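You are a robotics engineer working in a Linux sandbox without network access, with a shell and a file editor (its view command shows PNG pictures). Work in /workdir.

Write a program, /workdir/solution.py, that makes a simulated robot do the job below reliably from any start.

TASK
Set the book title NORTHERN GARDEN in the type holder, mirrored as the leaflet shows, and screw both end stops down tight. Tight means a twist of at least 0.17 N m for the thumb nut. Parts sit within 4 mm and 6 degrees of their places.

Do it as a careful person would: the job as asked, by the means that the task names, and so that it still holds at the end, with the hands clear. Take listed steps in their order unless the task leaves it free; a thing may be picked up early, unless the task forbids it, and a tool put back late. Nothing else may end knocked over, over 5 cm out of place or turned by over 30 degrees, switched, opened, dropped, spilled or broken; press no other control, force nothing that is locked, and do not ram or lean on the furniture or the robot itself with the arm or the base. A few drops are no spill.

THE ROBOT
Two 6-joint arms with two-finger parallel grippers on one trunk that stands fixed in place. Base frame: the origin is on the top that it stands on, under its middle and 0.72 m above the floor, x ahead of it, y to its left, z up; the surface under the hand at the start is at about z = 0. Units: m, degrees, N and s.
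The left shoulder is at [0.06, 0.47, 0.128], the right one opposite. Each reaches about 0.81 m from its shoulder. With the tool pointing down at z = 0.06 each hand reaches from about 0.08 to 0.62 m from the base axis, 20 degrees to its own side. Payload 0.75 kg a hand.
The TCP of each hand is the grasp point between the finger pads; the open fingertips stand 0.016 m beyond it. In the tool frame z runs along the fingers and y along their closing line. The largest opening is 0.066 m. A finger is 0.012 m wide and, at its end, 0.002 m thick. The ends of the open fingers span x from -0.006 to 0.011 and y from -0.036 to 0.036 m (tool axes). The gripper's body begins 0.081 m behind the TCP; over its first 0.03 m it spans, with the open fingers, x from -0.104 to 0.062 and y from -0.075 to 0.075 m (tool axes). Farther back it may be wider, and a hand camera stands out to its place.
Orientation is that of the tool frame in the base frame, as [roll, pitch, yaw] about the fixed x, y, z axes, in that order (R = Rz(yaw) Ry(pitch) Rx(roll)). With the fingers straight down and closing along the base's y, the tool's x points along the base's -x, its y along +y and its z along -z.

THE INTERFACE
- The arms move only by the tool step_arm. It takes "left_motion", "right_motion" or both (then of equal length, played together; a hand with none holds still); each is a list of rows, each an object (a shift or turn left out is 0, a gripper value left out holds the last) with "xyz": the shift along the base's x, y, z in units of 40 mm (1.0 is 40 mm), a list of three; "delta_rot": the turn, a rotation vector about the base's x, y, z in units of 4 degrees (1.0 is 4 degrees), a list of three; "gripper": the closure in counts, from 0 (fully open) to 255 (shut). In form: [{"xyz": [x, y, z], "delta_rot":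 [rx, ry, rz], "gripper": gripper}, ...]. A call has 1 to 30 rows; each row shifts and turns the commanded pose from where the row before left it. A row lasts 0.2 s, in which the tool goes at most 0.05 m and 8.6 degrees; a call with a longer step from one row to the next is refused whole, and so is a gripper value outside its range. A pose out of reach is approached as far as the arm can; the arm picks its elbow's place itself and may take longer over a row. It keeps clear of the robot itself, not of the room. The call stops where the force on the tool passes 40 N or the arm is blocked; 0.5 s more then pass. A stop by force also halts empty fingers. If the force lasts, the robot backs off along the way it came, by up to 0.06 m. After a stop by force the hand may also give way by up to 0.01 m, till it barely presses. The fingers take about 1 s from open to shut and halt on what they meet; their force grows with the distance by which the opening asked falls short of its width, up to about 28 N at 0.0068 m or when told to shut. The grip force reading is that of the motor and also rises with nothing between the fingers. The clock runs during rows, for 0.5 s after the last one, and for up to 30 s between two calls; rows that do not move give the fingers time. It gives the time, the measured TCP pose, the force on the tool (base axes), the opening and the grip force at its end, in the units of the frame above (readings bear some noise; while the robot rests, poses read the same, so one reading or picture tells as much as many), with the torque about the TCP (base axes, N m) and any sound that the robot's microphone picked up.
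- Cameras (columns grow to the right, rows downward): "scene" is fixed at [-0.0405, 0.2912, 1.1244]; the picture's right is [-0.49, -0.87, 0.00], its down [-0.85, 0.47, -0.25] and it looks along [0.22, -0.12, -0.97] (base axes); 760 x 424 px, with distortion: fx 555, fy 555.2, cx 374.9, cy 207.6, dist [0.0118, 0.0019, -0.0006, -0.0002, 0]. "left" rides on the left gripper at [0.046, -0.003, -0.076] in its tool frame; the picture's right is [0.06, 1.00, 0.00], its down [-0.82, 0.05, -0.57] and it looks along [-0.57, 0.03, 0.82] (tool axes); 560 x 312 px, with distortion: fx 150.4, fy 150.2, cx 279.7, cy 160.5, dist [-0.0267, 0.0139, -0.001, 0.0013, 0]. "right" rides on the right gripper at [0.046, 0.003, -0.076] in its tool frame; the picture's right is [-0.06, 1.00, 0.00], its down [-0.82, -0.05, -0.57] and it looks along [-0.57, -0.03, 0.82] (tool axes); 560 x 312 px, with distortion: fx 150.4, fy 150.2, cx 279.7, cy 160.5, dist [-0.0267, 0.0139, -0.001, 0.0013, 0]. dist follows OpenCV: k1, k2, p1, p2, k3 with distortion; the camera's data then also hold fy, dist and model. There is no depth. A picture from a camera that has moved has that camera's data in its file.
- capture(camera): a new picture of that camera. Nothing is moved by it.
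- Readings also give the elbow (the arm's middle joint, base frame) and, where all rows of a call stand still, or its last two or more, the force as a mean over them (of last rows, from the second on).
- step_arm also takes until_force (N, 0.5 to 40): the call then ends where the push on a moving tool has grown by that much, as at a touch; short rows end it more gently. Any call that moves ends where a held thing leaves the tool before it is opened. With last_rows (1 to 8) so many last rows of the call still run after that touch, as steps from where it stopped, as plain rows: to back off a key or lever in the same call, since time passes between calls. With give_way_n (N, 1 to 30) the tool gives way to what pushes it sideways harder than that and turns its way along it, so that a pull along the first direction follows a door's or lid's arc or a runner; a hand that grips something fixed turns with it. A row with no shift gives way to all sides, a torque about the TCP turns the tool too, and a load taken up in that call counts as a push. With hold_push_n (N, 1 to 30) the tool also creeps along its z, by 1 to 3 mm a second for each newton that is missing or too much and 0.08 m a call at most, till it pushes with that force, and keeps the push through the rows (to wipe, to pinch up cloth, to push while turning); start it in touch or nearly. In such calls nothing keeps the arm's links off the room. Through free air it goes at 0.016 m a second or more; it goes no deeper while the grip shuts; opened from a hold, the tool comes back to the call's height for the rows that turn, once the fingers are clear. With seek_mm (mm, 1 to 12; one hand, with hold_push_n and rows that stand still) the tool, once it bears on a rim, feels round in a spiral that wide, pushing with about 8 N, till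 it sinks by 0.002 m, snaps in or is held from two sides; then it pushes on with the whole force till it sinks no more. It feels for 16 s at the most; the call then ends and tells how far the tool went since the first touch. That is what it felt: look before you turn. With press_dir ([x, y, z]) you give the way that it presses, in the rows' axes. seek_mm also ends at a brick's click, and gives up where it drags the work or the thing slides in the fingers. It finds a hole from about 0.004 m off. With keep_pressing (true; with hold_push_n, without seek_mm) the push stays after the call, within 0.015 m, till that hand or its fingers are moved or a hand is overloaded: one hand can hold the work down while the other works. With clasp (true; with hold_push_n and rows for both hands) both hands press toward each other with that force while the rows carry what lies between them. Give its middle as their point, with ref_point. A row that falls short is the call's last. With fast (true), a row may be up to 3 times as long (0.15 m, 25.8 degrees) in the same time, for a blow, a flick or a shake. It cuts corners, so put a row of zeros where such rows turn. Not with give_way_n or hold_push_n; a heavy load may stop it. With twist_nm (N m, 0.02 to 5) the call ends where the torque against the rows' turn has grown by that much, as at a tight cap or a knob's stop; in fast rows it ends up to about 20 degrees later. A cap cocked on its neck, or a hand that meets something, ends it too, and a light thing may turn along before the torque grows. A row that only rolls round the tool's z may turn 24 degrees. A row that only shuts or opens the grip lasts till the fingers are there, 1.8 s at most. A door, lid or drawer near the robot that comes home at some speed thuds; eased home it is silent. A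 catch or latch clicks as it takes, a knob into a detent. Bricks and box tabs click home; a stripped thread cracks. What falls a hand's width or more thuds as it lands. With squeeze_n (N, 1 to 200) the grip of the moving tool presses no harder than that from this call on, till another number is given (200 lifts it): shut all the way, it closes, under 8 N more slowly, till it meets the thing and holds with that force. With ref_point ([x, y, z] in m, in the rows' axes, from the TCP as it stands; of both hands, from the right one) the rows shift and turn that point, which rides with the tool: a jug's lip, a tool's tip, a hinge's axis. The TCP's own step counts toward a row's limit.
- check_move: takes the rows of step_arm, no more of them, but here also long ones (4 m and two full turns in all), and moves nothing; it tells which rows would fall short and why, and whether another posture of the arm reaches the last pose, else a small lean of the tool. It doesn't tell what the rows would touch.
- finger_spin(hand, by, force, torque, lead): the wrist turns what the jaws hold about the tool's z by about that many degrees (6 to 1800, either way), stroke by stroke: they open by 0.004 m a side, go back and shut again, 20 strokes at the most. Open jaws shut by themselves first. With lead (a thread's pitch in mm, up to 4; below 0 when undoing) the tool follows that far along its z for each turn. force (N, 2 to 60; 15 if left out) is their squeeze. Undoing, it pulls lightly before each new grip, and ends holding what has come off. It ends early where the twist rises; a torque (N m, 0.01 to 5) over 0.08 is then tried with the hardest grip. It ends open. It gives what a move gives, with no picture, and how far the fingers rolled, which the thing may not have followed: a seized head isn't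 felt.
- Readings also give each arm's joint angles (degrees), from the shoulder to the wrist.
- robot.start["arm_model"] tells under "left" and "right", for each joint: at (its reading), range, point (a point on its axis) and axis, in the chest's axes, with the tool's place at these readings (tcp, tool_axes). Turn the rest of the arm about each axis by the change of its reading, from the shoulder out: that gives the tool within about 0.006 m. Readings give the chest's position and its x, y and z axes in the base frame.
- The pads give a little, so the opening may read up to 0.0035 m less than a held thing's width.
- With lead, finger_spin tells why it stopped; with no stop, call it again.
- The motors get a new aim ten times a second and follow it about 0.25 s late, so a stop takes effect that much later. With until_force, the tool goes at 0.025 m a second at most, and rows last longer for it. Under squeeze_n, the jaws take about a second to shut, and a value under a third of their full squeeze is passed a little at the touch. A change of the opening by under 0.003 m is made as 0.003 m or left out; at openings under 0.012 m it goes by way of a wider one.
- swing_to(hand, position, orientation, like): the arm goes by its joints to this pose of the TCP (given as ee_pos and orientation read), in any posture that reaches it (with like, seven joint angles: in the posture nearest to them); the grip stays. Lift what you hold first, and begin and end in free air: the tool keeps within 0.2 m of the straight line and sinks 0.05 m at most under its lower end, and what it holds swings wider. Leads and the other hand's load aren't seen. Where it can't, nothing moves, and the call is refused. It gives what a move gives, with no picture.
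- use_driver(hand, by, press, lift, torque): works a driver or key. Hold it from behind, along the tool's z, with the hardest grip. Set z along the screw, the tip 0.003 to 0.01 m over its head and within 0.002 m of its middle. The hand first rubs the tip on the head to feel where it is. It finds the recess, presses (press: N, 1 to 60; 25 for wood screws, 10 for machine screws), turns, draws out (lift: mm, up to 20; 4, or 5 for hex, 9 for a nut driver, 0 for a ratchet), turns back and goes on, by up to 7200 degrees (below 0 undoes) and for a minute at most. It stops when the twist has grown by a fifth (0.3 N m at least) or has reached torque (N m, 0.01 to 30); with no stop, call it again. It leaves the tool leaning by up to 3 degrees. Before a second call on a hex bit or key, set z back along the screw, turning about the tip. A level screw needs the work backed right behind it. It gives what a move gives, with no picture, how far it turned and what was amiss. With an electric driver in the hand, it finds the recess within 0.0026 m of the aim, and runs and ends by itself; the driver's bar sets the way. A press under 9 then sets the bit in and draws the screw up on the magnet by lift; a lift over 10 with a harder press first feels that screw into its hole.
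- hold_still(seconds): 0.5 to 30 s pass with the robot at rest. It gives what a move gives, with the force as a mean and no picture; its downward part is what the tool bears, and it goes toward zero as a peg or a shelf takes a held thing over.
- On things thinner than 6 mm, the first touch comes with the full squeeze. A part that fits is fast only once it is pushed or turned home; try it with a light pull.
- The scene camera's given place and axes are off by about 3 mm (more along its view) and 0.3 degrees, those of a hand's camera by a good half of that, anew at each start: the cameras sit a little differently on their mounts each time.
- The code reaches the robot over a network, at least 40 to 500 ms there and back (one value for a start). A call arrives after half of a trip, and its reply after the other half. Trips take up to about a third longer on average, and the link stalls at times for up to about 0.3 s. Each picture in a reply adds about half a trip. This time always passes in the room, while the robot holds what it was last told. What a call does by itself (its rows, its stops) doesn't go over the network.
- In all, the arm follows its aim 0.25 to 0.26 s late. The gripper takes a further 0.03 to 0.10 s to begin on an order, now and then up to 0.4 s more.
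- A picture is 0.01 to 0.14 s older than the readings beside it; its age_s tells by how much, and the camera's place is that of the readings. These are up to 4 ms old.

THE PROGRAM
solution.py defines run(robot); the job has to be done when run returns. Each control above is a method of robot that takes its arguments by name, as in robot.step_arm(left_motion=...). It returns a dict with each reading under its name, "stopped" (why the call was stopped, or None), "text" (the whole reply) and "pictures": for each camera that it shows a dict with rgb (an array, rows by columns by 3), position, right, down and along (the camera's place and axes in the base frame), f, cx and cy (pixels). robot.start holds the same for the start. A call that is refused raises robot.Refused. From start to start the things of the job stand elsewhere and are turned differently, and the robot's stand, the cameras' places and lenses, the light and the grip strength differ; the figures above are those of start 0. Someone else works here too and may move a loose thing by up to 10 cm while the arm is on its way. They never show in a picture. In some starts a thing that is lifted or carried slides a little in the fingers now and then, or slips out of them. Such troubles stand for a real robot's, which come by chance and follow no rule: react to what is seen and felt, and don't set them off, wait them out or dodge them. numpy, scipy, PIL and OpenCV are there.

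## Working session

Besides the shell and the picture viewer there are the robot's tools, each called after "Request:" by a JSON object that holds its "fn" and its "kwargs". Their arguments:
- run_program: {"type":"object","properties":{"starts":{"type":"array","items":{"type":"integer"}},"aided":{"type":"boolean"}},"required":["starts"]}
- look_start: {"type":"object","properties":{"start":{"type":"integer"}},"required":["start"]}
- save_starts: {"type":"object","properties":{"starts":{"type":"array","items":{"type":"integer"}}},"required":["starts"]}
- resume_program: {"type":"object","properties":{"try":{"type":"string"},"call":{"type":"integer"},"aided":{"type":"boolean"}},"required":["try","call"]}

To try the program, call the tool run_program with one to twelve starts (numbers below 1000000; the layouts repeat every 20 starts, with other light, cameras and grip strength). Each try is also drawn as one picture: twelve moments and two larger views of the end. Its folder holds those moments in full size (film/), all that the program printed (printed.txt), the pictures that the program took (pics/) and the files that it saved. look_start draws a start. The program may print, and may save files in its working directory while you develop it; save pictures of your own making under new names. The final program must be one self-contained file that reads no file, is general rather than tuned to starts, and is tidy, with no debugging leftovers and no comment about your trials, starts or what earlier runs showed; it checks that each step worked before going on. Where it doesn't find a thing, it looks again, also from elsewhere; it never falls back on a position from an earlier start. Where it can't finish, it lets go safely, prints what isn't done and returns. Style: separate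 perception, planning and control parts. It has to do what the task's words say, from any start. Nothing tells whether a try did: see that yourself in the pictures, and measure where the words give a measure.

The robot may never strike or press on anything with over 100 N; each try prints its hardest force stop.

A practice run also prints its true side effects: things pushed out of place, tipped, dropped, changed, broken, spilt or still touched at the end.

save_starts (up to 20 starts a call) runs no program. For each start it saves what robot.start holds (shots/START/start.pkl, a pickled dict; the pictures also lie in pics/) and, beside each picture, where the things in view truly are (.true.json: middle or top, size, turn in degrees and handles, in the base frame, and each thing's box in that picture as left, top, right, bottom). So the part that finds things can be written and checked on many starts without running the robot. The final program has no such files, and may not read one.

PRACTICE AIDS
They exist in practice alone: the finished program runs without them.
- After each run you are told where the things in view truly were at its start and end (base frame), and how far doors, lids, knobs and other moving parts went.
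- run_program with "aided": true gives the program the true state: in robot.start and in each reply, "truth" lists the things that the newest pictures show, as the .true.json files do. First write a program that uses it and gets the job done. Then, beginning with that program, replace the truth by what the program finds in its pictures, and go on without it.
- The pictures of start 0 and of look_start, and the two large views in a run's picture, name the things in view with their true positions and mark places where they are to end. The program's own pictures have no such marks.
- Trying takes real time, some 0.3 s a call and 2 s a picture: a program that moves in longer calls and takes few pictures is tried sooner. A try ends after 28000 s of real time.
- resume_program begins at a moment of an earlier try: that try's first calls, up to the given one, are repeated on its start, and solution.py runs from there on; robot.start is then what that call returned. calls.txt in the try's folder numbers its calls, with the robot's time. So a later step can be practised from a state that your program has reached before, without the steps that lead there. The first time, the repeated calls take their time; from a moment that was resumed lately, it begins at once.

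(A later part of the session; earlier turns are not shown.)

View /workdir/v/a.png

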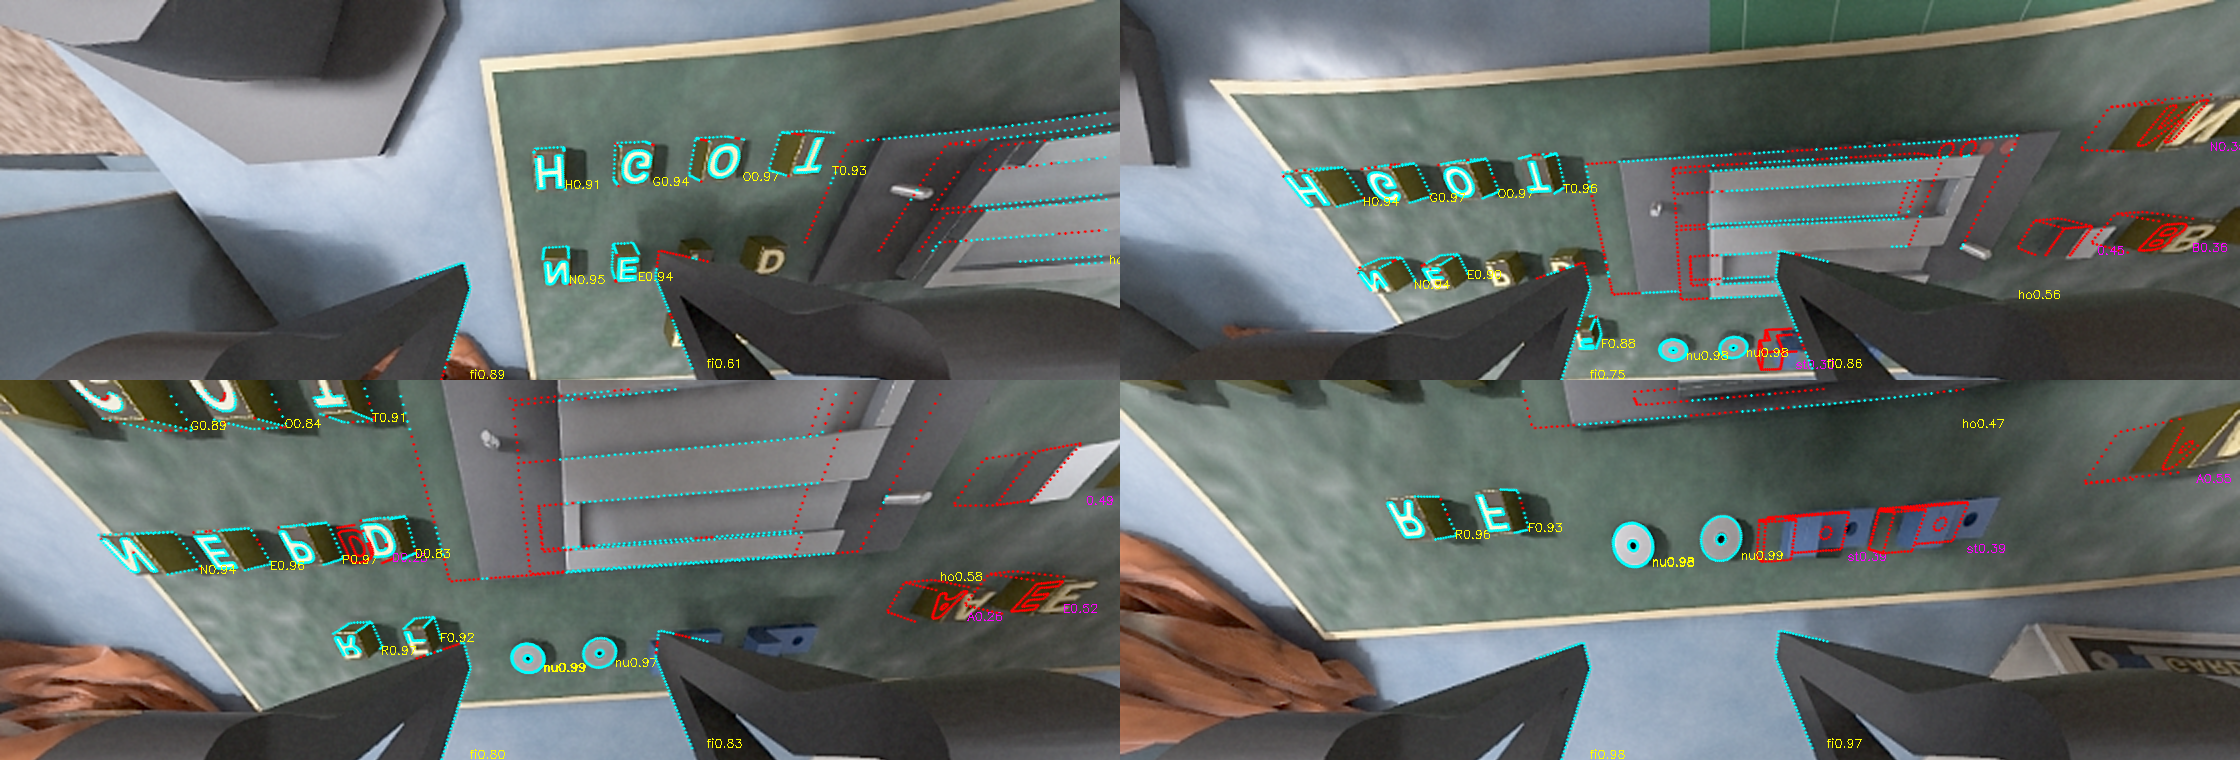

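```bash
cd /workdir && ls && wc -l src/*.py && cat src/a_geom.py src/c_shapes.py
```

```text
ba0.py
cal1.pkl
cal1.py
cal2.py
cal3.pkl
cal3.py
cal4.py
calib.py
calib2.py
calib3.py
devlib.py
dv.py
ed.py
fing.py
geo.py
gly0.py
glyboot.py
kin.py
m1.py
m2.py
mk.py
mont.py
ov.py
pics
runs
shots
solution.py
src
start0
sv.py
tl.py
tp.py
tq.py
v
wrap.py
  143 src/a_geom.py
   34 src/b_glyphs.py
  153 src/c_shapes.py
  309 src/d_view.py
  302 src/e_world.py
   50 src/f_plan.py
  141 src/g_arm.py
  317 src/h_job.py
 1449 total
"""Sets the title NORTHERN GARDEN in the type holder and screws both end stops down.

Lengths are in mm and poses are 4 x 4 matrices. The file has four parts: geometry,
perception, planning and control.
"""
import itertools

import cv2
import numpy as np
from scipy.spatial.transform import Rotation

# ============================================================================ geometry

DEG = np.pi / 180
SIDES = ("left", "right")


def frame(x=0.0, y=0.0, z=0.0, yaw=0.0):
    """A pose that stands upright at a place, turned by yaw (radians)."""
    c, s = np.cos(yaw), np.sin(yaw)
    return np.array([[c, -s, 0, x], [s, c, 0, y], [0, 0, 1, z], [0, 0, 0, 1.0]])


def step(six):
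    """The pose given by a shift and a rotation vector."""
    pose = np.eye(4)
    pose[:3, :3] = cv2.Rodrigues(np.array(six[3:], float))[0]
    pose[:3, 3] = six[:3]
    return pose


def inverse(pose):
    back = np.eye(4)
    back[:3, :3] = pose[:3, :3].T
    back[:3, 3] = -pose[:3, :3].T @ pose[:3, 3]
    return back


def apply(pose, points):
    return np.asarray(points, float) @ pose[:3, :3].T + pose[:3, 3]


def difference(goal, pose):
    """Shift and rotation vector, in base axes, that lead from pose to goal."""
    turn = Rotation.from_matrix(goal[:3, :3] @ pose[:3, :3].T).as_rotvec()
    return np.r_[goal[:3, 3] - pose[:3, 3], turn]


def moved(pose, six):
    """The pose after a shift and a turn about its own origin, both in base axes."""
    result = step(six)
    result[:3, :3] = result[:3, :3] @ pose[:3, :3]
    result[:3, 3] += pose[:3, 3]
    return result


def raised(pose, height):
    return frame(z=height) @ pose


def heading(pose):
    return np.arctan2(pose[1, 0], pose[0, 0])


def wrap(angle, period=2 * np.pi):
    return (angle + period / 2) % period - period / 2


def skew(v):
    return np.array([[0, -v[2], v[1]], [v[2], 0, -v[0]], [-v[1], v[0], 0]])


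def adjoint(pose):
    """Maps a small motion in the pose's own axes to the same motion about the base origin."""
    result = np.zeros((6, 6))
    result[:3, :3] = result[3:, 3:] = pose[:3, :3]
    result[:3, 3:] = skew(pose[:3, 3]) @ pose[:3, :3]
    return result


DOWN = np.diag([-1.0, 1.0, -1.0, 1.0])


def pointing_down(x, y, z, yaw=0.0):
    return frame(x, y, z, yaw) @ DOWN


def read_pose(reply, side):
    pose = np.eye(4)
    pose[:3, :3] = Rotation.from_euler("xyz", reply[side + "_orientation"], degrees=True).as_matrix()
    pose[:3, 3] = 1000 * np.array(reply[side + "_ee_pos"])
    return pose


class Chain:
    """The kinematics of one arm as its motors read them."""

    USED = [0, 1, 3, 4, 5, 6]

    def __init__(self, start, side):
        model = start["arm_model"][side]
        chest = np.array(start["chest position"])
        self.rest = np.radians(model["at"])[self.USED]
        self.range = np.radians(model["range"])[self.USED]
        axes = np.array(model["axis"])[self.USED]
        self.axes = axes / np.linalg.norm(axes, axis=1)[:, None]
        self.points = 1000 * (np.array(model["point"])[self.USED] + chest)
        self.tool = np.eye(4)
        self.tool[:3, :3] = Rotation.from_matrix(np.array(model["tool_axes"]).T).as_matrix()
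        self.tool[:3, 3] = 1000 * (model["tcp"] + chest)
        self.shoulder = self.points[1]

    def forward(self, joints):
        """The tool's pose, and its motion about the base origin for each joint."""
        pose, motions = np.eye(4), np.empty((6, 6))
        for j in range(6):
            axis, point = pose[:3, :3] @ self.axes[j], apply(pose, self.points[j])
            motions[:3, j], motions[3:, j] = skew(point) @ axis, axis
            turn = step(np.r_[0, 0, 0, axis * (joints[j] - self.rest[j])])
            turn[:3, 3] = point - turn[:3, :3] @ point
            pose = turn @ pose
        return pose @ self.tool, motions

    def guess(self, goal):
        """The resting posture, swung toward the goal and turned like it."""
        swing = np.subtract(*(np.arctan2(*(pose[:3, 3] - self.points[0])[1::-1]) for pose in (goal, self.tool)))
        joints = self.rest.copy()
        joints[0] += wrap(swing) * np.sign(self.axes[0, 2])
        joints[5] = wrap(joints[5] + (heading(goal) - heading(self.tool) - swing) * np.sign(self.axes[5, 2]))
        return joints

    def solve(self, goal, joints, forward=None):
        """Joint angles near the given ones that reach the goal, or None."""
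        joints = np.array(joints, float)
        for _ in range(40):
            pose, motions = (forward or self.forward)(joints)
            error = difference(goal, pose)
            if np.abs(error * [1, 1, 1, 200, 200, 200]).max() < 0.005:
                return joints
            change = np.linalg.solve(adjoint(frame(*-pose[:3, 3])) @ motions, error)
            joints += change * min(1.0, 0.4 / np.abs(change).max())
            joints[2] = max(joints[2], 0.5 * DEG)
        return None

TRAY = 8.0            # height of the surface that the parts stand on
SORT_LENGTH = 21.0    # a sort's size across its row
LETTER_HEIGHT, SPACER_HEIGHT = 23.0, 20.0
SPACER, SPACER_WIDTH = " ", 16.3

# The holder, from the middle of its foot; its rows run along y.
BASE_TOP, ROW_FLOOR, ROW_RIM = 8.6, 23.2, 31.9
ROW_OFFSET, ROW_WIDTH, ROW_END = 20.4, 22.3, 68.85
STUD_OFFSET, STUD_TOP = 113.0, 29.5
BASE_X, BASE_Y, BLOCK_X, BLOCK_Y = 48.6, 134.5, 43.0, 77.1
DOT_X, DOT_Y, DOT_PITCH, DOT_RADIUS = -43.3, 101.3, 13.1, 4.05

# An end stop, from the foot of its hole; its nose points along -y.
STOP_WIDTH, STOP_PLATE, STOP_HEIGHT = 20.4, 9.0, 31.2
STOP_TAIL, STOP_BACK, STOP_FRONT, STOP_NOSE, NOSE_FOOT = 12.0, 27.2, 35.0, 43.9, 15.3
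STOP_HOLE = 3.4
NUT_RADIUS, NUT_HEIGHT, NUT_HOLE = 12.45, 12.1, 2.85
THREAD_TOP, PITCH = 24.6, 1.0
FINGER_TIP, PAD_MIDDLE = 16.0, 3.4


class Shape:
    """Edges by which a thing is found in pictures, and boxes that hide what lies behind it.

    A polarity of 1 says that the left side of an edge, seen from above, is the brighter.
    The first `telling` points decide whether the thing is there; the others only help.
    """

    def __init__(self, name, height, spacing, weight=25.0):
        self.name, self.height, self.spacing, self.weight = name, height, spacing, weight
        self.points, self.tangents = np.zeros((0, 3)), np.zeros((0, 3))
        self.polarity, self.boxes = np.zeros(0, int), np.zeros((0, 2, 3))
        self.telling = None

    def path(self, corners, polarity=0):
        corners = np.array(corners, float)
        legs = np.diff(corners, axis=0)
        ends = np.r_[0, np.cumsum(np.linalg.norm(legs, axis=1))]
        count = max(2, int(round(ends[-1] / self.spacing)))
        along = (np.arange(count) + 0.5) * ends[-1] / count
        leg = np.searchsorted(ends, along) - 1
        direction = legs[leg] / np.diff(ends)[leg, None]
        self.points = np.r_[self.points, corners[leg] + direction * (along - ends[leg])[:, None]]
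        self.tangents = np.r_[self.tangents, direction * ends[-1] / count]
        self.polarity = np.r_[self.polarity, np.full(count, polarity)]

    def loop(self, corners, z, polarity=0):
        self.path([(x, y, z) for x, y in list(corners) + [corners[0]]], polarity)

    def circle(self, x, y, z, radius, polarity=0):
        turns = np.arange(48) * np.pi / 24
        self.loop(np.c_[x + radius * np.cos(turns), y + radius * np.sin(turns)], z, polarity)

    def box(self, one, other, edges=""):
        """A box with its top ("t"), bottom ("b") and vertical ("v") edges as asked."""
        low, high = np.minimum(one, other).astype(float), np.maximum(one, other).astype(float)
        self.boxes = np.r_[self.boxes, [[low, high]]]
        corners = [(low[0], low[1]), (high[0], low[1]), (high[0], high[1]), (low[0], high[1])]
        for a, b in zip(corners, corners[1:] + corners[:1]):
            for letter, start, end in (("t", (*a, high[2]), (*b, high[2])), ("b", (*a, low[2]), (*b, low[2])),
                                       ("v", (*a, low[2]), (*a, high[2]))):
                if letter in edges:
                    self.path([start, end])

    @property
    def corners(self):
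        return np.array([c for box in self.boxes for c in itertools.product(*box.T)])


def letter_shape(name):
    width, outline = GLYPHS[name]
    shape = Shape(name, LETTER_HEIGHT, 1.1)
    shape.width, shape.grip = width, SORT_LENGTH
    shape.loops = [np.array(part.split(), float).reshape(-1, 2) / 10 for part in outline.split("|")]
    for loop in shape.loops:
        shape.loop(loop, LETTER_HEIGHT, polarity=1)
    shape.telling, shape.spacing = len(shape.points), 2.5
    shape.box((-SORT_LENGTH / 2, -width / 2, 0), (SORT_LENGTH / 2, width / 2, LETTER_HEIGHT - 1), "bv")
    return shape


def spacer_shape():
    shape = Shape(SPACER, SPACER_HEIGHT, 1.5)
    shape.width, shape.grip = SPACER_WIDTH, SORT_LENGTH
    shape.box((-SORT_LENGTH / 2, -SPACER_WIDTH / 2, 0), (SORT_LENGTH / 2, SPACER_WIDTH / 2, SPACER_HEIGHT), "t")
    shape.telling, shape.spacing = len(shape.points), 2.5
    shape.box(*shape.boxes[0], "bv")
    shape.face = [(x, y, SPACER_HEIGHT) for x in (-7, 0, 7) for y in (-5, 0, 5)]
    return shape


def nut_shape():
    shape = Shape("nut", NUT_HEIGHT, 1.3)
    shape.grip = 2 * NUT_RADIUS - 0.4
    shape.circle(0, 0, NUT_HEIGHT, NUT_RADIUS, polarity=1)
    shape.circle(0, 0, NUT_HEIGHT, NUT_HOLE, polarity=-1)
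    for x, y in ((11.5, 4.8), (8.8, 8.8), (4.8, 11.5)):
        shape.box((-x, -y, 0), (x, y, NUT_HEIGHT - 0.5))
    shape.face = [(8 * np.cos(t), 8 * np.sin(t), NUT_HEIGHT) for t in np.arange(9) * 0.7]
    return shape


def stop_shape():
    shape = Shape("stop", STOP_HEIGHT, 1.8, weight=40.0)
    shape.grip, half = STOP_WIDTH, STOP_WIDTH / 2
    profile = [(STOP_TAIL, 0), (STOP_TAIL, STOP_PLATE), (-STOP_BACK, STOP_PLATE), (-STOP_BACK, STOP_HEIGHT),
               (-STOP_NOSE, STOP_HEIGHT), (-STOP_NOSE, NOSE_FOOT), (-STOP_FRONT, NOSE_FOOT), (-STOP_FRONT, 0)]
    for x in (-half, half):
        shape.path([(x, y, z) for y, z in profile + profile[:1]])
    for y, z in profile:
        shape.path([(-half, y, z), (half, y, z)])
    shape.circle(0, 0, STOP_PLATE, STOP_HOLE, polarity=-1)
    shape.box((-half, STOP_TAIL, 0), (half, -STOP_FRONT, STOP_PLATE))
    shape.box((-half, -STOP_BACK, 0), (half, -STOP_FRONT, STOP_HEIGHT))
    shape.box((-half, -STOP_BACK, NOSE_FOOT), (half, -STOP_NOSE, STOP_HEIGHT))
    shape.face = ([(x, y, STOP_HEIGHT) for x in (-6, 6) for y in (-31, -40)]
                  + [(x, y, STOP_PLATE) for x in (-7, 7) for y in (7, -8, -18)])
    return shape


def holder_shape():
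    shape = Shape("holder", ROW_RIM, 3.0, weight=120.0)
    inner, outer = ROW_OFFSET - ROW_WIDTH / 2, ROW_OFFSET + ROW_WIDTH / 2
    shape.box((-BASE_X, -BASE_Y, 0), (BASE_X, BASE_Y, BASE_TOP), "t")
    shape.box((-BLOCK_X, -BLOCK_Y, BASE_TOP), (BLOCK_X, BLOCK_Y, ROW_FLOOR), "bv")
    shape.box((-inner, -BLOCK_Y, ROW_FLOOR), (inner, BLOCK_Y, ROW_RIM))
    rim = []
    for s in (1, -1):
        shape.box((s * outer, -BLOCK_Y, ROW_FLOOR), (s * BLOCK_X, BLOCK_Y, ROW_RIM))
        shape.box((s * inner, -s * ROW_END, ROW_FLOOR), (s * outer, -s * BLOCK_Y, ROW_RIM))
        row = [(s * outer, s * BLOCK_Y), (s * outer, -s * ROW_END), (s * inner, -s * ROW_END), (s * inner, s * BLOCK_Y)]
        rim += [(s * BLOCK_X, -s * BLOCK_Y), (s * BLOCK_X, s * BLOCK_Y)] + row
        shape.loop(row, ROW_FLOOR)
    shape.loop(rim, ROW_RIM)
    shape.spacing = 1.5
    for s in (1, -1):
        shape.circle(DOT_X, DOT_Y + s * DOT_PITCH / 2, BASE_TOP, DOT_RADIUS)
    return shape


def finger_shape(sign):
    """The outline of a fingertip in the tool frame, with the jaws shut."""
    shape = Shape("finger", 0.0, 1.3)
    outline = [(11.4, 9.3, -1.0), (8.4, 0.6, FINGER_TIP), (8.4, 0.1, FINGER_TIP), (-1.5, 0.1, FINGER_TIP), (-13.8, 3.45, -18.0)]
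    shape.path(np.array(outline) * [1, sign, 1], polarity=-sign)
    shape.hull = np.array(outline + [(20, 31, -44), (29, 30, -48), (-30, 7, -55), (-30, 30, -55), (25, 7, -65),
                                     (25, 30, -65)]) * [1, sign, 1]
    return shape


LETTERS = {name: letter_shape(name) for name in GLYPHS}
SHAPES = {shape.name: shape for shape in [*LETTERS.values(), spacer_shape(), nut_shape(), stop_shape(), holder_shape()]}
```

```bash
cd /workdir && cat src/d_view.py
```

```text
class View:
    """One picture of a hand's camera, and what can be measured in it."""

    BINS = 16

    def __init__(self, picture):
        self.focal = np.array([picture["f"], picture.get("fy", picture["f"])])
        self.centre = np.array([picture["cx"], picture["cy"]])
        self.distortion = np.array(picture.get("dist", np.zeros(5)), float)
        self.rgb = picture["rgb"]
        self.size = np.array(self.rgb.shape[1::-1])
        self.image = cv2.GaussianBlur(255 * (self.rgb.astype(np.float32) / 255) ** 0.7, (0, 0), 0.6)
        self.blocked = np.zeros(self.rgb.shape[:2], np.uint8)
        self.blocked[int(0.72 * self.size[1]):] = 1
        across, down = (cv2.Sobel(self.image, cv2.CV_32F, *d, scale=0.125) for d in ((1, 0), (0, 1)))
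        slopes = [np.cos(a) * across + np.sin(a) * down for a in np.arange(self.BINS // 2) * 2 * np.pi / self.BINS]
        rising = [s.sum(axis=2) / 3 ** 0.5 for s in slopes]
        rising += [-r for r in rising]
        plain = [np.linalg.norm(s, axis=2) for s in slopes] * 2
        strength = np.maximum(np.array(plain + rising, np.float32), 0)
        self.response = strength / (strength + 12)

    @staticmethod
    def given_pose(picture):
        pose = np.eye(4)
        axes = np.array([picture["right"], picture["down"], picture["along"]]).T
        pose[:3, :3], pose[:3, 3] = Rotation.from_matrix(axes).as_matrix(), 1000 * np.array(picture["position"])
        return pose

    def project(self, points):
        """Pixels of points that are given in the camera's frame."""
        k1, k2, p1, p2, k3 = self.distortion
        depth = np.maximum(points[..., 2], 1.0)
        x, y = np.clip(points[..., 0] / depth, -4, 4), np.clip(points[..., 1] / depth, -4, 4)
        r2 = x * x + y * y
        scale = 1 + r2 * (k1 + r2 * (k2 + r2 * k3))
        bent = np.stack([x * scale + 2 * p1 * x * y + p2 * (r2 + 2 * x * x),
                         y * scale + p1 * (r2 + 2 * y * y) + 2 * p2 * x * y], axis=-1)
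        return self.centre + self.focal * bent

    def motion(self, relative, points):
        """How the pixels of a thing's points move with small motions in the thing's frame."""
        seen = apply(relative, points)
        pixels = self.project(seen)
        shifts = np.stack([(self.project(seen + 0.01 * relative[:3, k]) - pixels) / 0.01 for k in range(3)], axis=2)
        return pixels, np.concatenate([shifts, np.cross(points[:, None, :], shifts)], axis=2)

    def block(self, points):
        hull = cv2.convexHull(np.clip(self.project(points), -3000, 3000).astype(np.int32))
        cv2.fillConvexPoly(self.blocked, hull, 1)
        cv2.polylines(self.blocked, [hull], True, 1, 5)

    def inside(self, pixels, margin=4):
        return ((pixels > margin) & (pixels < self.size - 1 - margin)).all(axis=-1)

    def clear(self, pixels):
        column, row = (np.clip(pixels[..., k], 0, self.size[k] - 1).astype(int) for k in (0, 1))
        return self.inside(pixels) & (self.blocked[row, column] == 0)

    def sample(self, pixels, image=None):
        pixels = pixels.astype(np.float32)
        return cv2.remap(self.image if image is None else image, pixels[..., 0], pixels[..., 1], cv2.INTER_CUBIC,
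                         borderMode=cv2.BORDER_REPLICATE)

    def edge_score(self, pixels, normals, polarity, weights):
        """The mean strength of edges at sets of pixels (sets x points x 2)."""
        angle = np.arctan2(normals[:, 1], normals[:, 0]) + np.pi * (polarity > 0)
        channel = np.round(angle * self.BINS / (2 * np.pi)).astype(int) % self.BINS + self.BINS * (polarity != 0)
        column, row = (np.clip(pixels[..., k] + 0.5, 0, self.size[k] - 1).astype(int) for k in (0, 1))
        return self.response[channel, row, column] @ (weights / weights.sum())

    def find_edges(self, pixels, normals, polarity, reach):
        """The likeliest edge on each normal within reach: where it is, and how clear."""
        offsets = np.arange(-reach - 1, reach + 1.01, 0.5)
        line = pixels[:, None] + offsets[None, :, None] * normals[:, None]
        side = 0.8 * normals[:, None, ::-1] * [1, -1]
        profile = (self.sample(line - side) + self.sample(line) + self.sample(line + side)) / 3
        slope = profile[:, 2:] - profile[:, :-2]
        strength = np.where(polarity[:, None] == 0, np.linalg.norm(slope, axis=2),
                            -polarity[:, None] * slope.sum(axis=2) / 3 ** 0.5)
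        before, at, after = strength[:, :-2], strength[:, 1:-1], strength[:, 2:]
        merit = np.where((at >= before) & (at > after), np.minimum(at, 30), 0) * np.exp(-(offsets[2:-2] / reach) ** 2)
        rows, best = np.arange(len(pixels)), merit.argmax(axis=1)
        before, at, after = before[rows, best], at[rows, best], after[rows, best]
        offset = offsets[2:-2][best] + np.clip(0.25 * (before - after) / np.minimum(before - 2 * at + after, -1e-6), -0.5, 0.5)
        return pixels + offset[:, None] * normals, np.clip((at - 2.5) / 7, 0, 1) * (merit.max(axis=1) > 0)


def hidden(eye, points, boxes):
    """Which points lie behind or within any of the boxes."""
    rays = (points - eye)[:, None, :]
    rays = np.where(np.abs(rays) < 1e-9, 1e-9, rays)
    one, other = (boxes[:, 0] + 0.02 - eye) / rays, (boxes[:, 1] - 0.02 - eye) / rays
    enter, leave = np.minimum(one, other).max(axis=2), np.maximum(one, other).min(axis=2)
    return ((np.minimum(leave, 1) - np.maximum(enter, 0)) * np.linalg.norm(rays, axis=2) > 0.4).any(axis=1)


class Sighting:
    """The edges of one shape, matched in one picture. Poses are in the camera's frame."""

    def __init__(self, view, shape, relative, others=()):
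        self.view, self.shape, self.relative, self.quality = view, shape, relative, 0.0
        seen = apply(relative, shape.points)
        pixels = view.project(seen)
        keep = np.flatnonzero((view.inside(pixels) if shape.name == "finger" else view.clear(pixels))
                              & (seen[:, 2] > 25) & (np.linalg.norm(seen, axis=1) < 420))
        for other, pose in [(shape, relative), *others]:
            if len(keep) and len(other.boxes):
                back = inverse(pose)
                keep = keep[~hidden(back[:3, 3], apply(back, seen[keep]), other.boxes)]
        self.points, self.tangents, self.polarity = shape.points[keep], shape.tangents[keep], shape.polarity[keep]
        self.weights = np.minimum(np.linalg.norm(view.project(apply(relative, self.points + self.tangents))
                                                 - pixels[keep], axis=1) / 1.5, 1.5)
        self.telling = keep < (shape.telling or len(shape.points))
        self.share = self.telling.sum() / (shape.telling or len(shape.points))
        self.grain = np.linalg.norm(relative[:3, 3]) ** 2 / max(relative[2, 3], 1.0) / view.focal[0]
        self.usable = self.weights @ self.telling > 12
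        eye = inverse(relative)[:3, 3]
        self.plain = self.share > 0.5 and self.grain < 1.8 and np.hypot(*eye[:2]) < eye[2] - shape.height

    def layout(self):
        pixels, motion = self.view.motion(self.relative, self.points)
        along = np.einsum("nij,nj->ni", motion[:, :, :3], self.tangents)
        along /= np.linalg.norm(along, axis=1)[:, None] + 1e-9
        return pixels, along[:, ::-1] * [-1, 1], motion

    def search(self, spread):
        """Moves to the best place along the three motions that are least certain in the picture."""
        few = slice(None, None, len(self.points) // 160 + 1)
        pixels, normals, motion = (part[few] for part in self.layout())
        values, vectors = np.linalg.eigh(spread)
        root = vectors * np.sqrt(np.maximum(values, 0))
        _, sizes, turns = np.linalg.svd((motion @ root).reshape(-1, 6) / np.sqrt(len(pixels)), full_matrices=False)
        grids = []
        for size, most in zip(sizes[:3], (16, 16, 6)):
            count = int(min(most, np.ceil(3 * size / 0.9)))
            grids.append(np.linspace(-3, 3, 2 * count + 1) if size > 0.2 else np.zeros(1))
        trials = np.array(np.meshgrid(*grids)).reshape(3, -1).T
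        changes = trials @ (root @ turns[:3].T).T
        shifted = pixels + (changes @ motion.reshape(-1, 6).T).reshape(len(trials), -1, 2).astype(np.float32)
        scores = self.view.edge_score(shifted, normals, self.polarity[few], self.weights[few] + 1e-6)
        best = np.argmax(scores * (1 - 0.012 * (trials ** 2).sum(axis=1)))
        self.relative = self.relative @ step(changes[best])
        return scores[best]

    def refine(self, spread, reaches=(3.0, 2.0, 1.5, 1.5)):
        total = np.zeros(6)
        for reach in reaches:
            pixels, self.normals, _ = self.layout()
            self.found, clarity = self.view.find_edges(pixels, self.normals, self.polarity, reach)
            for _ in range(2):
                misses = self.misses(self.relative)[0]
                self.trust = self.weights * clarity / (1 + (3 * misses / reach) ** 2) ** 2
                self.trust /= 0.2 ** 2 * (1 + self.trust.sum() / self.shape.weight)
                stiffness, pull, _ = self.equations(self.relative)
                change = np.linalg.solve(np.eye(6) + spread @ stiffness, spread @ (pull + stiffness @ total)) - total
                self.relative, total = self.relative @ step(change), total + change
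        self.fits = clarity * np.exp(-(self.misses(self.relative)[0] / 0.8) ** 2)
        self.quality = np.average(self.fits, weights=self.weights * self.telling)
        self.cost = self.equations(self.relative)[2]
        return self

    def misses(self, relative):
        pixels, motion = self.view.motion(relative, self.points)
        return ((pixels - self.found) * self.normals).sum(axis=1), np.einsum("ni,nij->nj", self.normals, motion)

    def equations(self, relative):
        misses, slopes = self.misses(relative)
        return slopes.T @ (slopes * self.trust[:, None]), -slopes.T @ (self.trust * misses), self.trust @ misses ** 2


def spreads(*sigmas):
    """A covariance from three lengths and three angles in degrees."""
    return np.diag((np.array(sigmas) * [1, 1, 1, DEG, DEG, DEG]) ** 2)


class GlyphReader:
    """Tells which letter a face shows, and how it is turned, by correlation."""

    HALF, TURNS, SHIFT = 13, 48, 4

    def __init__(self):
        self.kinds, faces, masks = [], [], []
        size = 2 * self.HALF + 1
        for shape in LETTERS.values():
            body = shape.boxes[0][:, :2] * 0.97
            outline = [np.array([body[0], (body[1, 0], body[0, 1]), body[1], (body[0, 0], body[1, 1])])]
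            for yaw in np.arange(self.TURNS) * 2 * np.pi / self.TURNS:
                drawn = []
                for loops in (shape.loops, outline):
                    fine = np.zeros((size * 4, size * 4), np.float32)
                    turned = [(loop @ frame(yaw=yaw)[:2, :2].T + self.HALF + 0.375) * 64 for loop in loops]
                    cv2.fillPoly(fine, [np.round(t).astype(np.int32) for t in turned], 1.0, shift=4)
                    drawn.append(cv2.resize(fine, (size, size), interpolation=cv2.INTER_AREA))
                faces.append([cv2.GaussianBlur(drawn[0], (0, 0), blur).ravel() for blur in (0.7, 1.5)])
                masks.append(drawn[1].ravel())
                self.kinds.append((shape.name, yaw))
        self.masks = np.array(masks) / np.sum(masks, axis=1)[:, None]
        faces = np.array(faces).transpose(1, 0, 2)
        faces -= (faces * self.masks).sum(axis=2, keepdims=True)
        self.faces = faces * self.masks / np.sqrt((faces ** 2 * self.masks).sum(axis=2, keepdims=True))

    def read(self, view, camera, place):
        """The letter near a place: its name, pose, correlation and lead over the next best."""
        offsets = np.arange(-self.HALF - self.SHIFT, self.HALF + self.SHIFT + 1.0)
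        x, y = np.meshgrid(offsets, offsets)
        patch = view.sample(view.project(apply(inverse(camera), np.stack([x, y, 0 * x], axis=2) + place))).mean(axis=2)
        size = 2 * self.HALF + 1
        windows = np.lib.stride_tricks.sliding_window_view(patch, (size, size)).reshape(-1, size * size)
        contrast = np.sqrt(np.maximum(windows ** 2 @ self.masks.T - (windows @ self.masks.T) ** 2, 15.0 ** 2))
        scores = np.max([windows @ faces.T for faces in self.faces], axis=0) / contrast
        window, kind = np.unravel_index(scores.argmax(), scores.shape)
        ranks = np.sort(scores.max(axis=0).reshape(len(LETTERS), -1).max(axis=1))
        row, column = np.array(divmod(window, 2 * self.SHIFT + 1)) - self.SHIFT
        name, yaw = self.kinds[kind]
        return name, frame(place[0] + column, place[1] + row, place[2] - LETTER_HEIGHT, yaw), ranks[-1], ranks[-1] - ranks[-2]


class Finder:
    """Proposes things that stand on the tray in one picture."""

    def __init__(self, view, camera, reader):
        self.view, self.camera, self.back, self.reader = view, camera, inverse(camera), reader

    def top_view(self, z, known=None):
        """The picture as a map of the plane at height z, one pixel to the mm."""
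        eye = self.camera[:3, 3]
        offsets = np.arange(-1.0, 1.0, 1 / (1.15 * (eye[2] - z)))[:, None] * 1.15 * (eye[2] - z)
        x, y = np.broadcast_arrays(eye[0] + offsets.T, eye[1] + offsets)
        places = np.stack([x, y, np.full(x.shape, z)], axis=2)
        pixels = self.view.project(apply(self.back, places))
        valid = self.view.clear(pixels) & (np.hypot(offsets, offsets.T) < 1.15 * (eye[2] - z))
        if known is not None:
            valid &= self.view.sample(pixels, known) == 0
        return places, self.view.sample(pixels), valid

    def holders(self):
        """Poses of the holder that would fit a pair of red dots."""
        places, colours, valid = self.top_view(TRAY + BASE_TOP)
        redness = cv2.GaussianBlur(colours[..., 0] - colours[..., 1:].max(axis=2), (0, 0), 1.5)
        redness -= cv2.morphologyEx(redness, cv2.MORPH_OPEN, np.ones((15, 15)))
        valid &= colours[..., 0] > 1.25 * colours[..., 1:].max(axis=2)
        dots = places[(redness == cv2.dilate(redness, np.ones((9, 9)))) & (redness > 20) & valid][:30]
        for one, other in itertools.permutations(dots, 2):
            if abs(np.linalg.norm(one - other) - DOT_PITCH) < 3:
                pose = frame(*(one + other)[:2] / 2, TRAY, np.arctan2(*(one - other)[1::-1]) - np.pi / 2)
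                yield pose @ frame(-DOT_X, -DOT_Y)

    def parts(self, known):
        """Shapes and poses of small parts, outside the known area of the picture."""
        places, colours, valid = self.top_view(TRAY + 19, known)
        if valid.sum() < 500:
            return
        greenness = colours[..., 1] - np.maximum(colours[..., 0], colours[..., 2])
        oddness = cv2.GaussianBlur(colours.max(axis=2) - 2 * greenness, (0, 0), 4)
        oddness -= cv2.morphologyEx(oddness, cv2.MORPH_OPEN, cv2.getStructuringElement(cv2.MORPH_ELLIPSE, (37, 37)))
        peaks = (oddness == cv2.dilate(oddness, np.ones((19, 19)))) & (oddness > 20) & valid
        eye = self.camera[:3, 3]
        for _, row, column in sorted(zip(-oddness[peaks], *np.nonzero(peaks)))[:40]:
            ray = places[row, column] - eye
            red, _, blue = colours[max(row - 3, 0):row + 4, max(column - 3, 0):column + 4].mean(axis=(0, 1))
            if blue > 1.35 * red:
                options = ["stop"]
            else:
                options = [SPACER, "nut"]
                place = eye + ray * (TRAY + LETTER_HEIGHT - eye[2]) / ray[2]
                name, pose, score, _ = self.reader.read(self.view, self.camera, place)
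                if score > 0.65:
                    name, pose, score, _ = self.reader.read(self.view, self.camera, apply(pose, (0, 0, LETTER_HEIGHT)))
                if score > 0.82:
                    yield LETTERS[name], pose
                    continue
            for name in options:
                yield SHAPES[name], self.best_turn(SHAPES[name], ray)

    def best_turn(self, shape, ray):
        eye = self.camera[:3, 3]
        middle = np.mean(shape.face, axis=0)
        place = eye + ray * (TRAY + middle[2] - eye[2]) / ray[2]
        yaws = {"stop": np.arange(0, 360, 12), SPACER: np.arange(0, 180, 10), "nut": [0]}[shape.name]
        slack = 6.0 if shape.name == "stop" else 2.0
        best = (-1.0, frame(*place[:2], TRAY))
        for yaw in yaws:
            trial = Sighting(self.view, shape, self.back @ frame(*place, yaw * DEG) @ frame(*-middle))
            if trial.usable:
                score = trial.search(spreads(slack, slack, 0, 0, 0, 0))
                pose = self.camera @ trial.relative
                score *= 0.3 + self.right_colour(shape, pose)
                best = max(best, (score, pose), key=lambda b: b[0])
        return best[1]

    def on_tray(self, pose):
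        """Whether much of the ground round a place is green."""
        ring = [(24 * np.cos(t), 24 * np.sin(t), 0) for t in np.arange(16) * np.pi / 8]
        pixels = self.view.project(apply(self.back @ pose, ring))
        red, green, blue = self.view.sample(pixels[None])[0].T
        return np.mean(((green > 1.06 * red) & (2 * green > 1.08 * (red + blue)))[self.view.clear(pixels)].tolist() or 0) > 0.35

    def right_colour(self, shape, pose):
        """The share of a part's face that has the part's colour."""
        colours = self.view.sample(self.view.project(apply(self.back @ pose, shape.face))[None])[0] + 1
        red, green, blue = colours.T
        if shape.name == "stop":
            return np.mean((blue > 1.45 * red) & (blue > 1.15 * green))
        level = np.median(green)
        return np.mean((np.abs(green / level - 1) < 0.13) & (np.abs(2 * green / (red + blue) - 1) < 0.07)
                       & (np.abs(blue / red - 1) < 0.2) & (level > 70))
```

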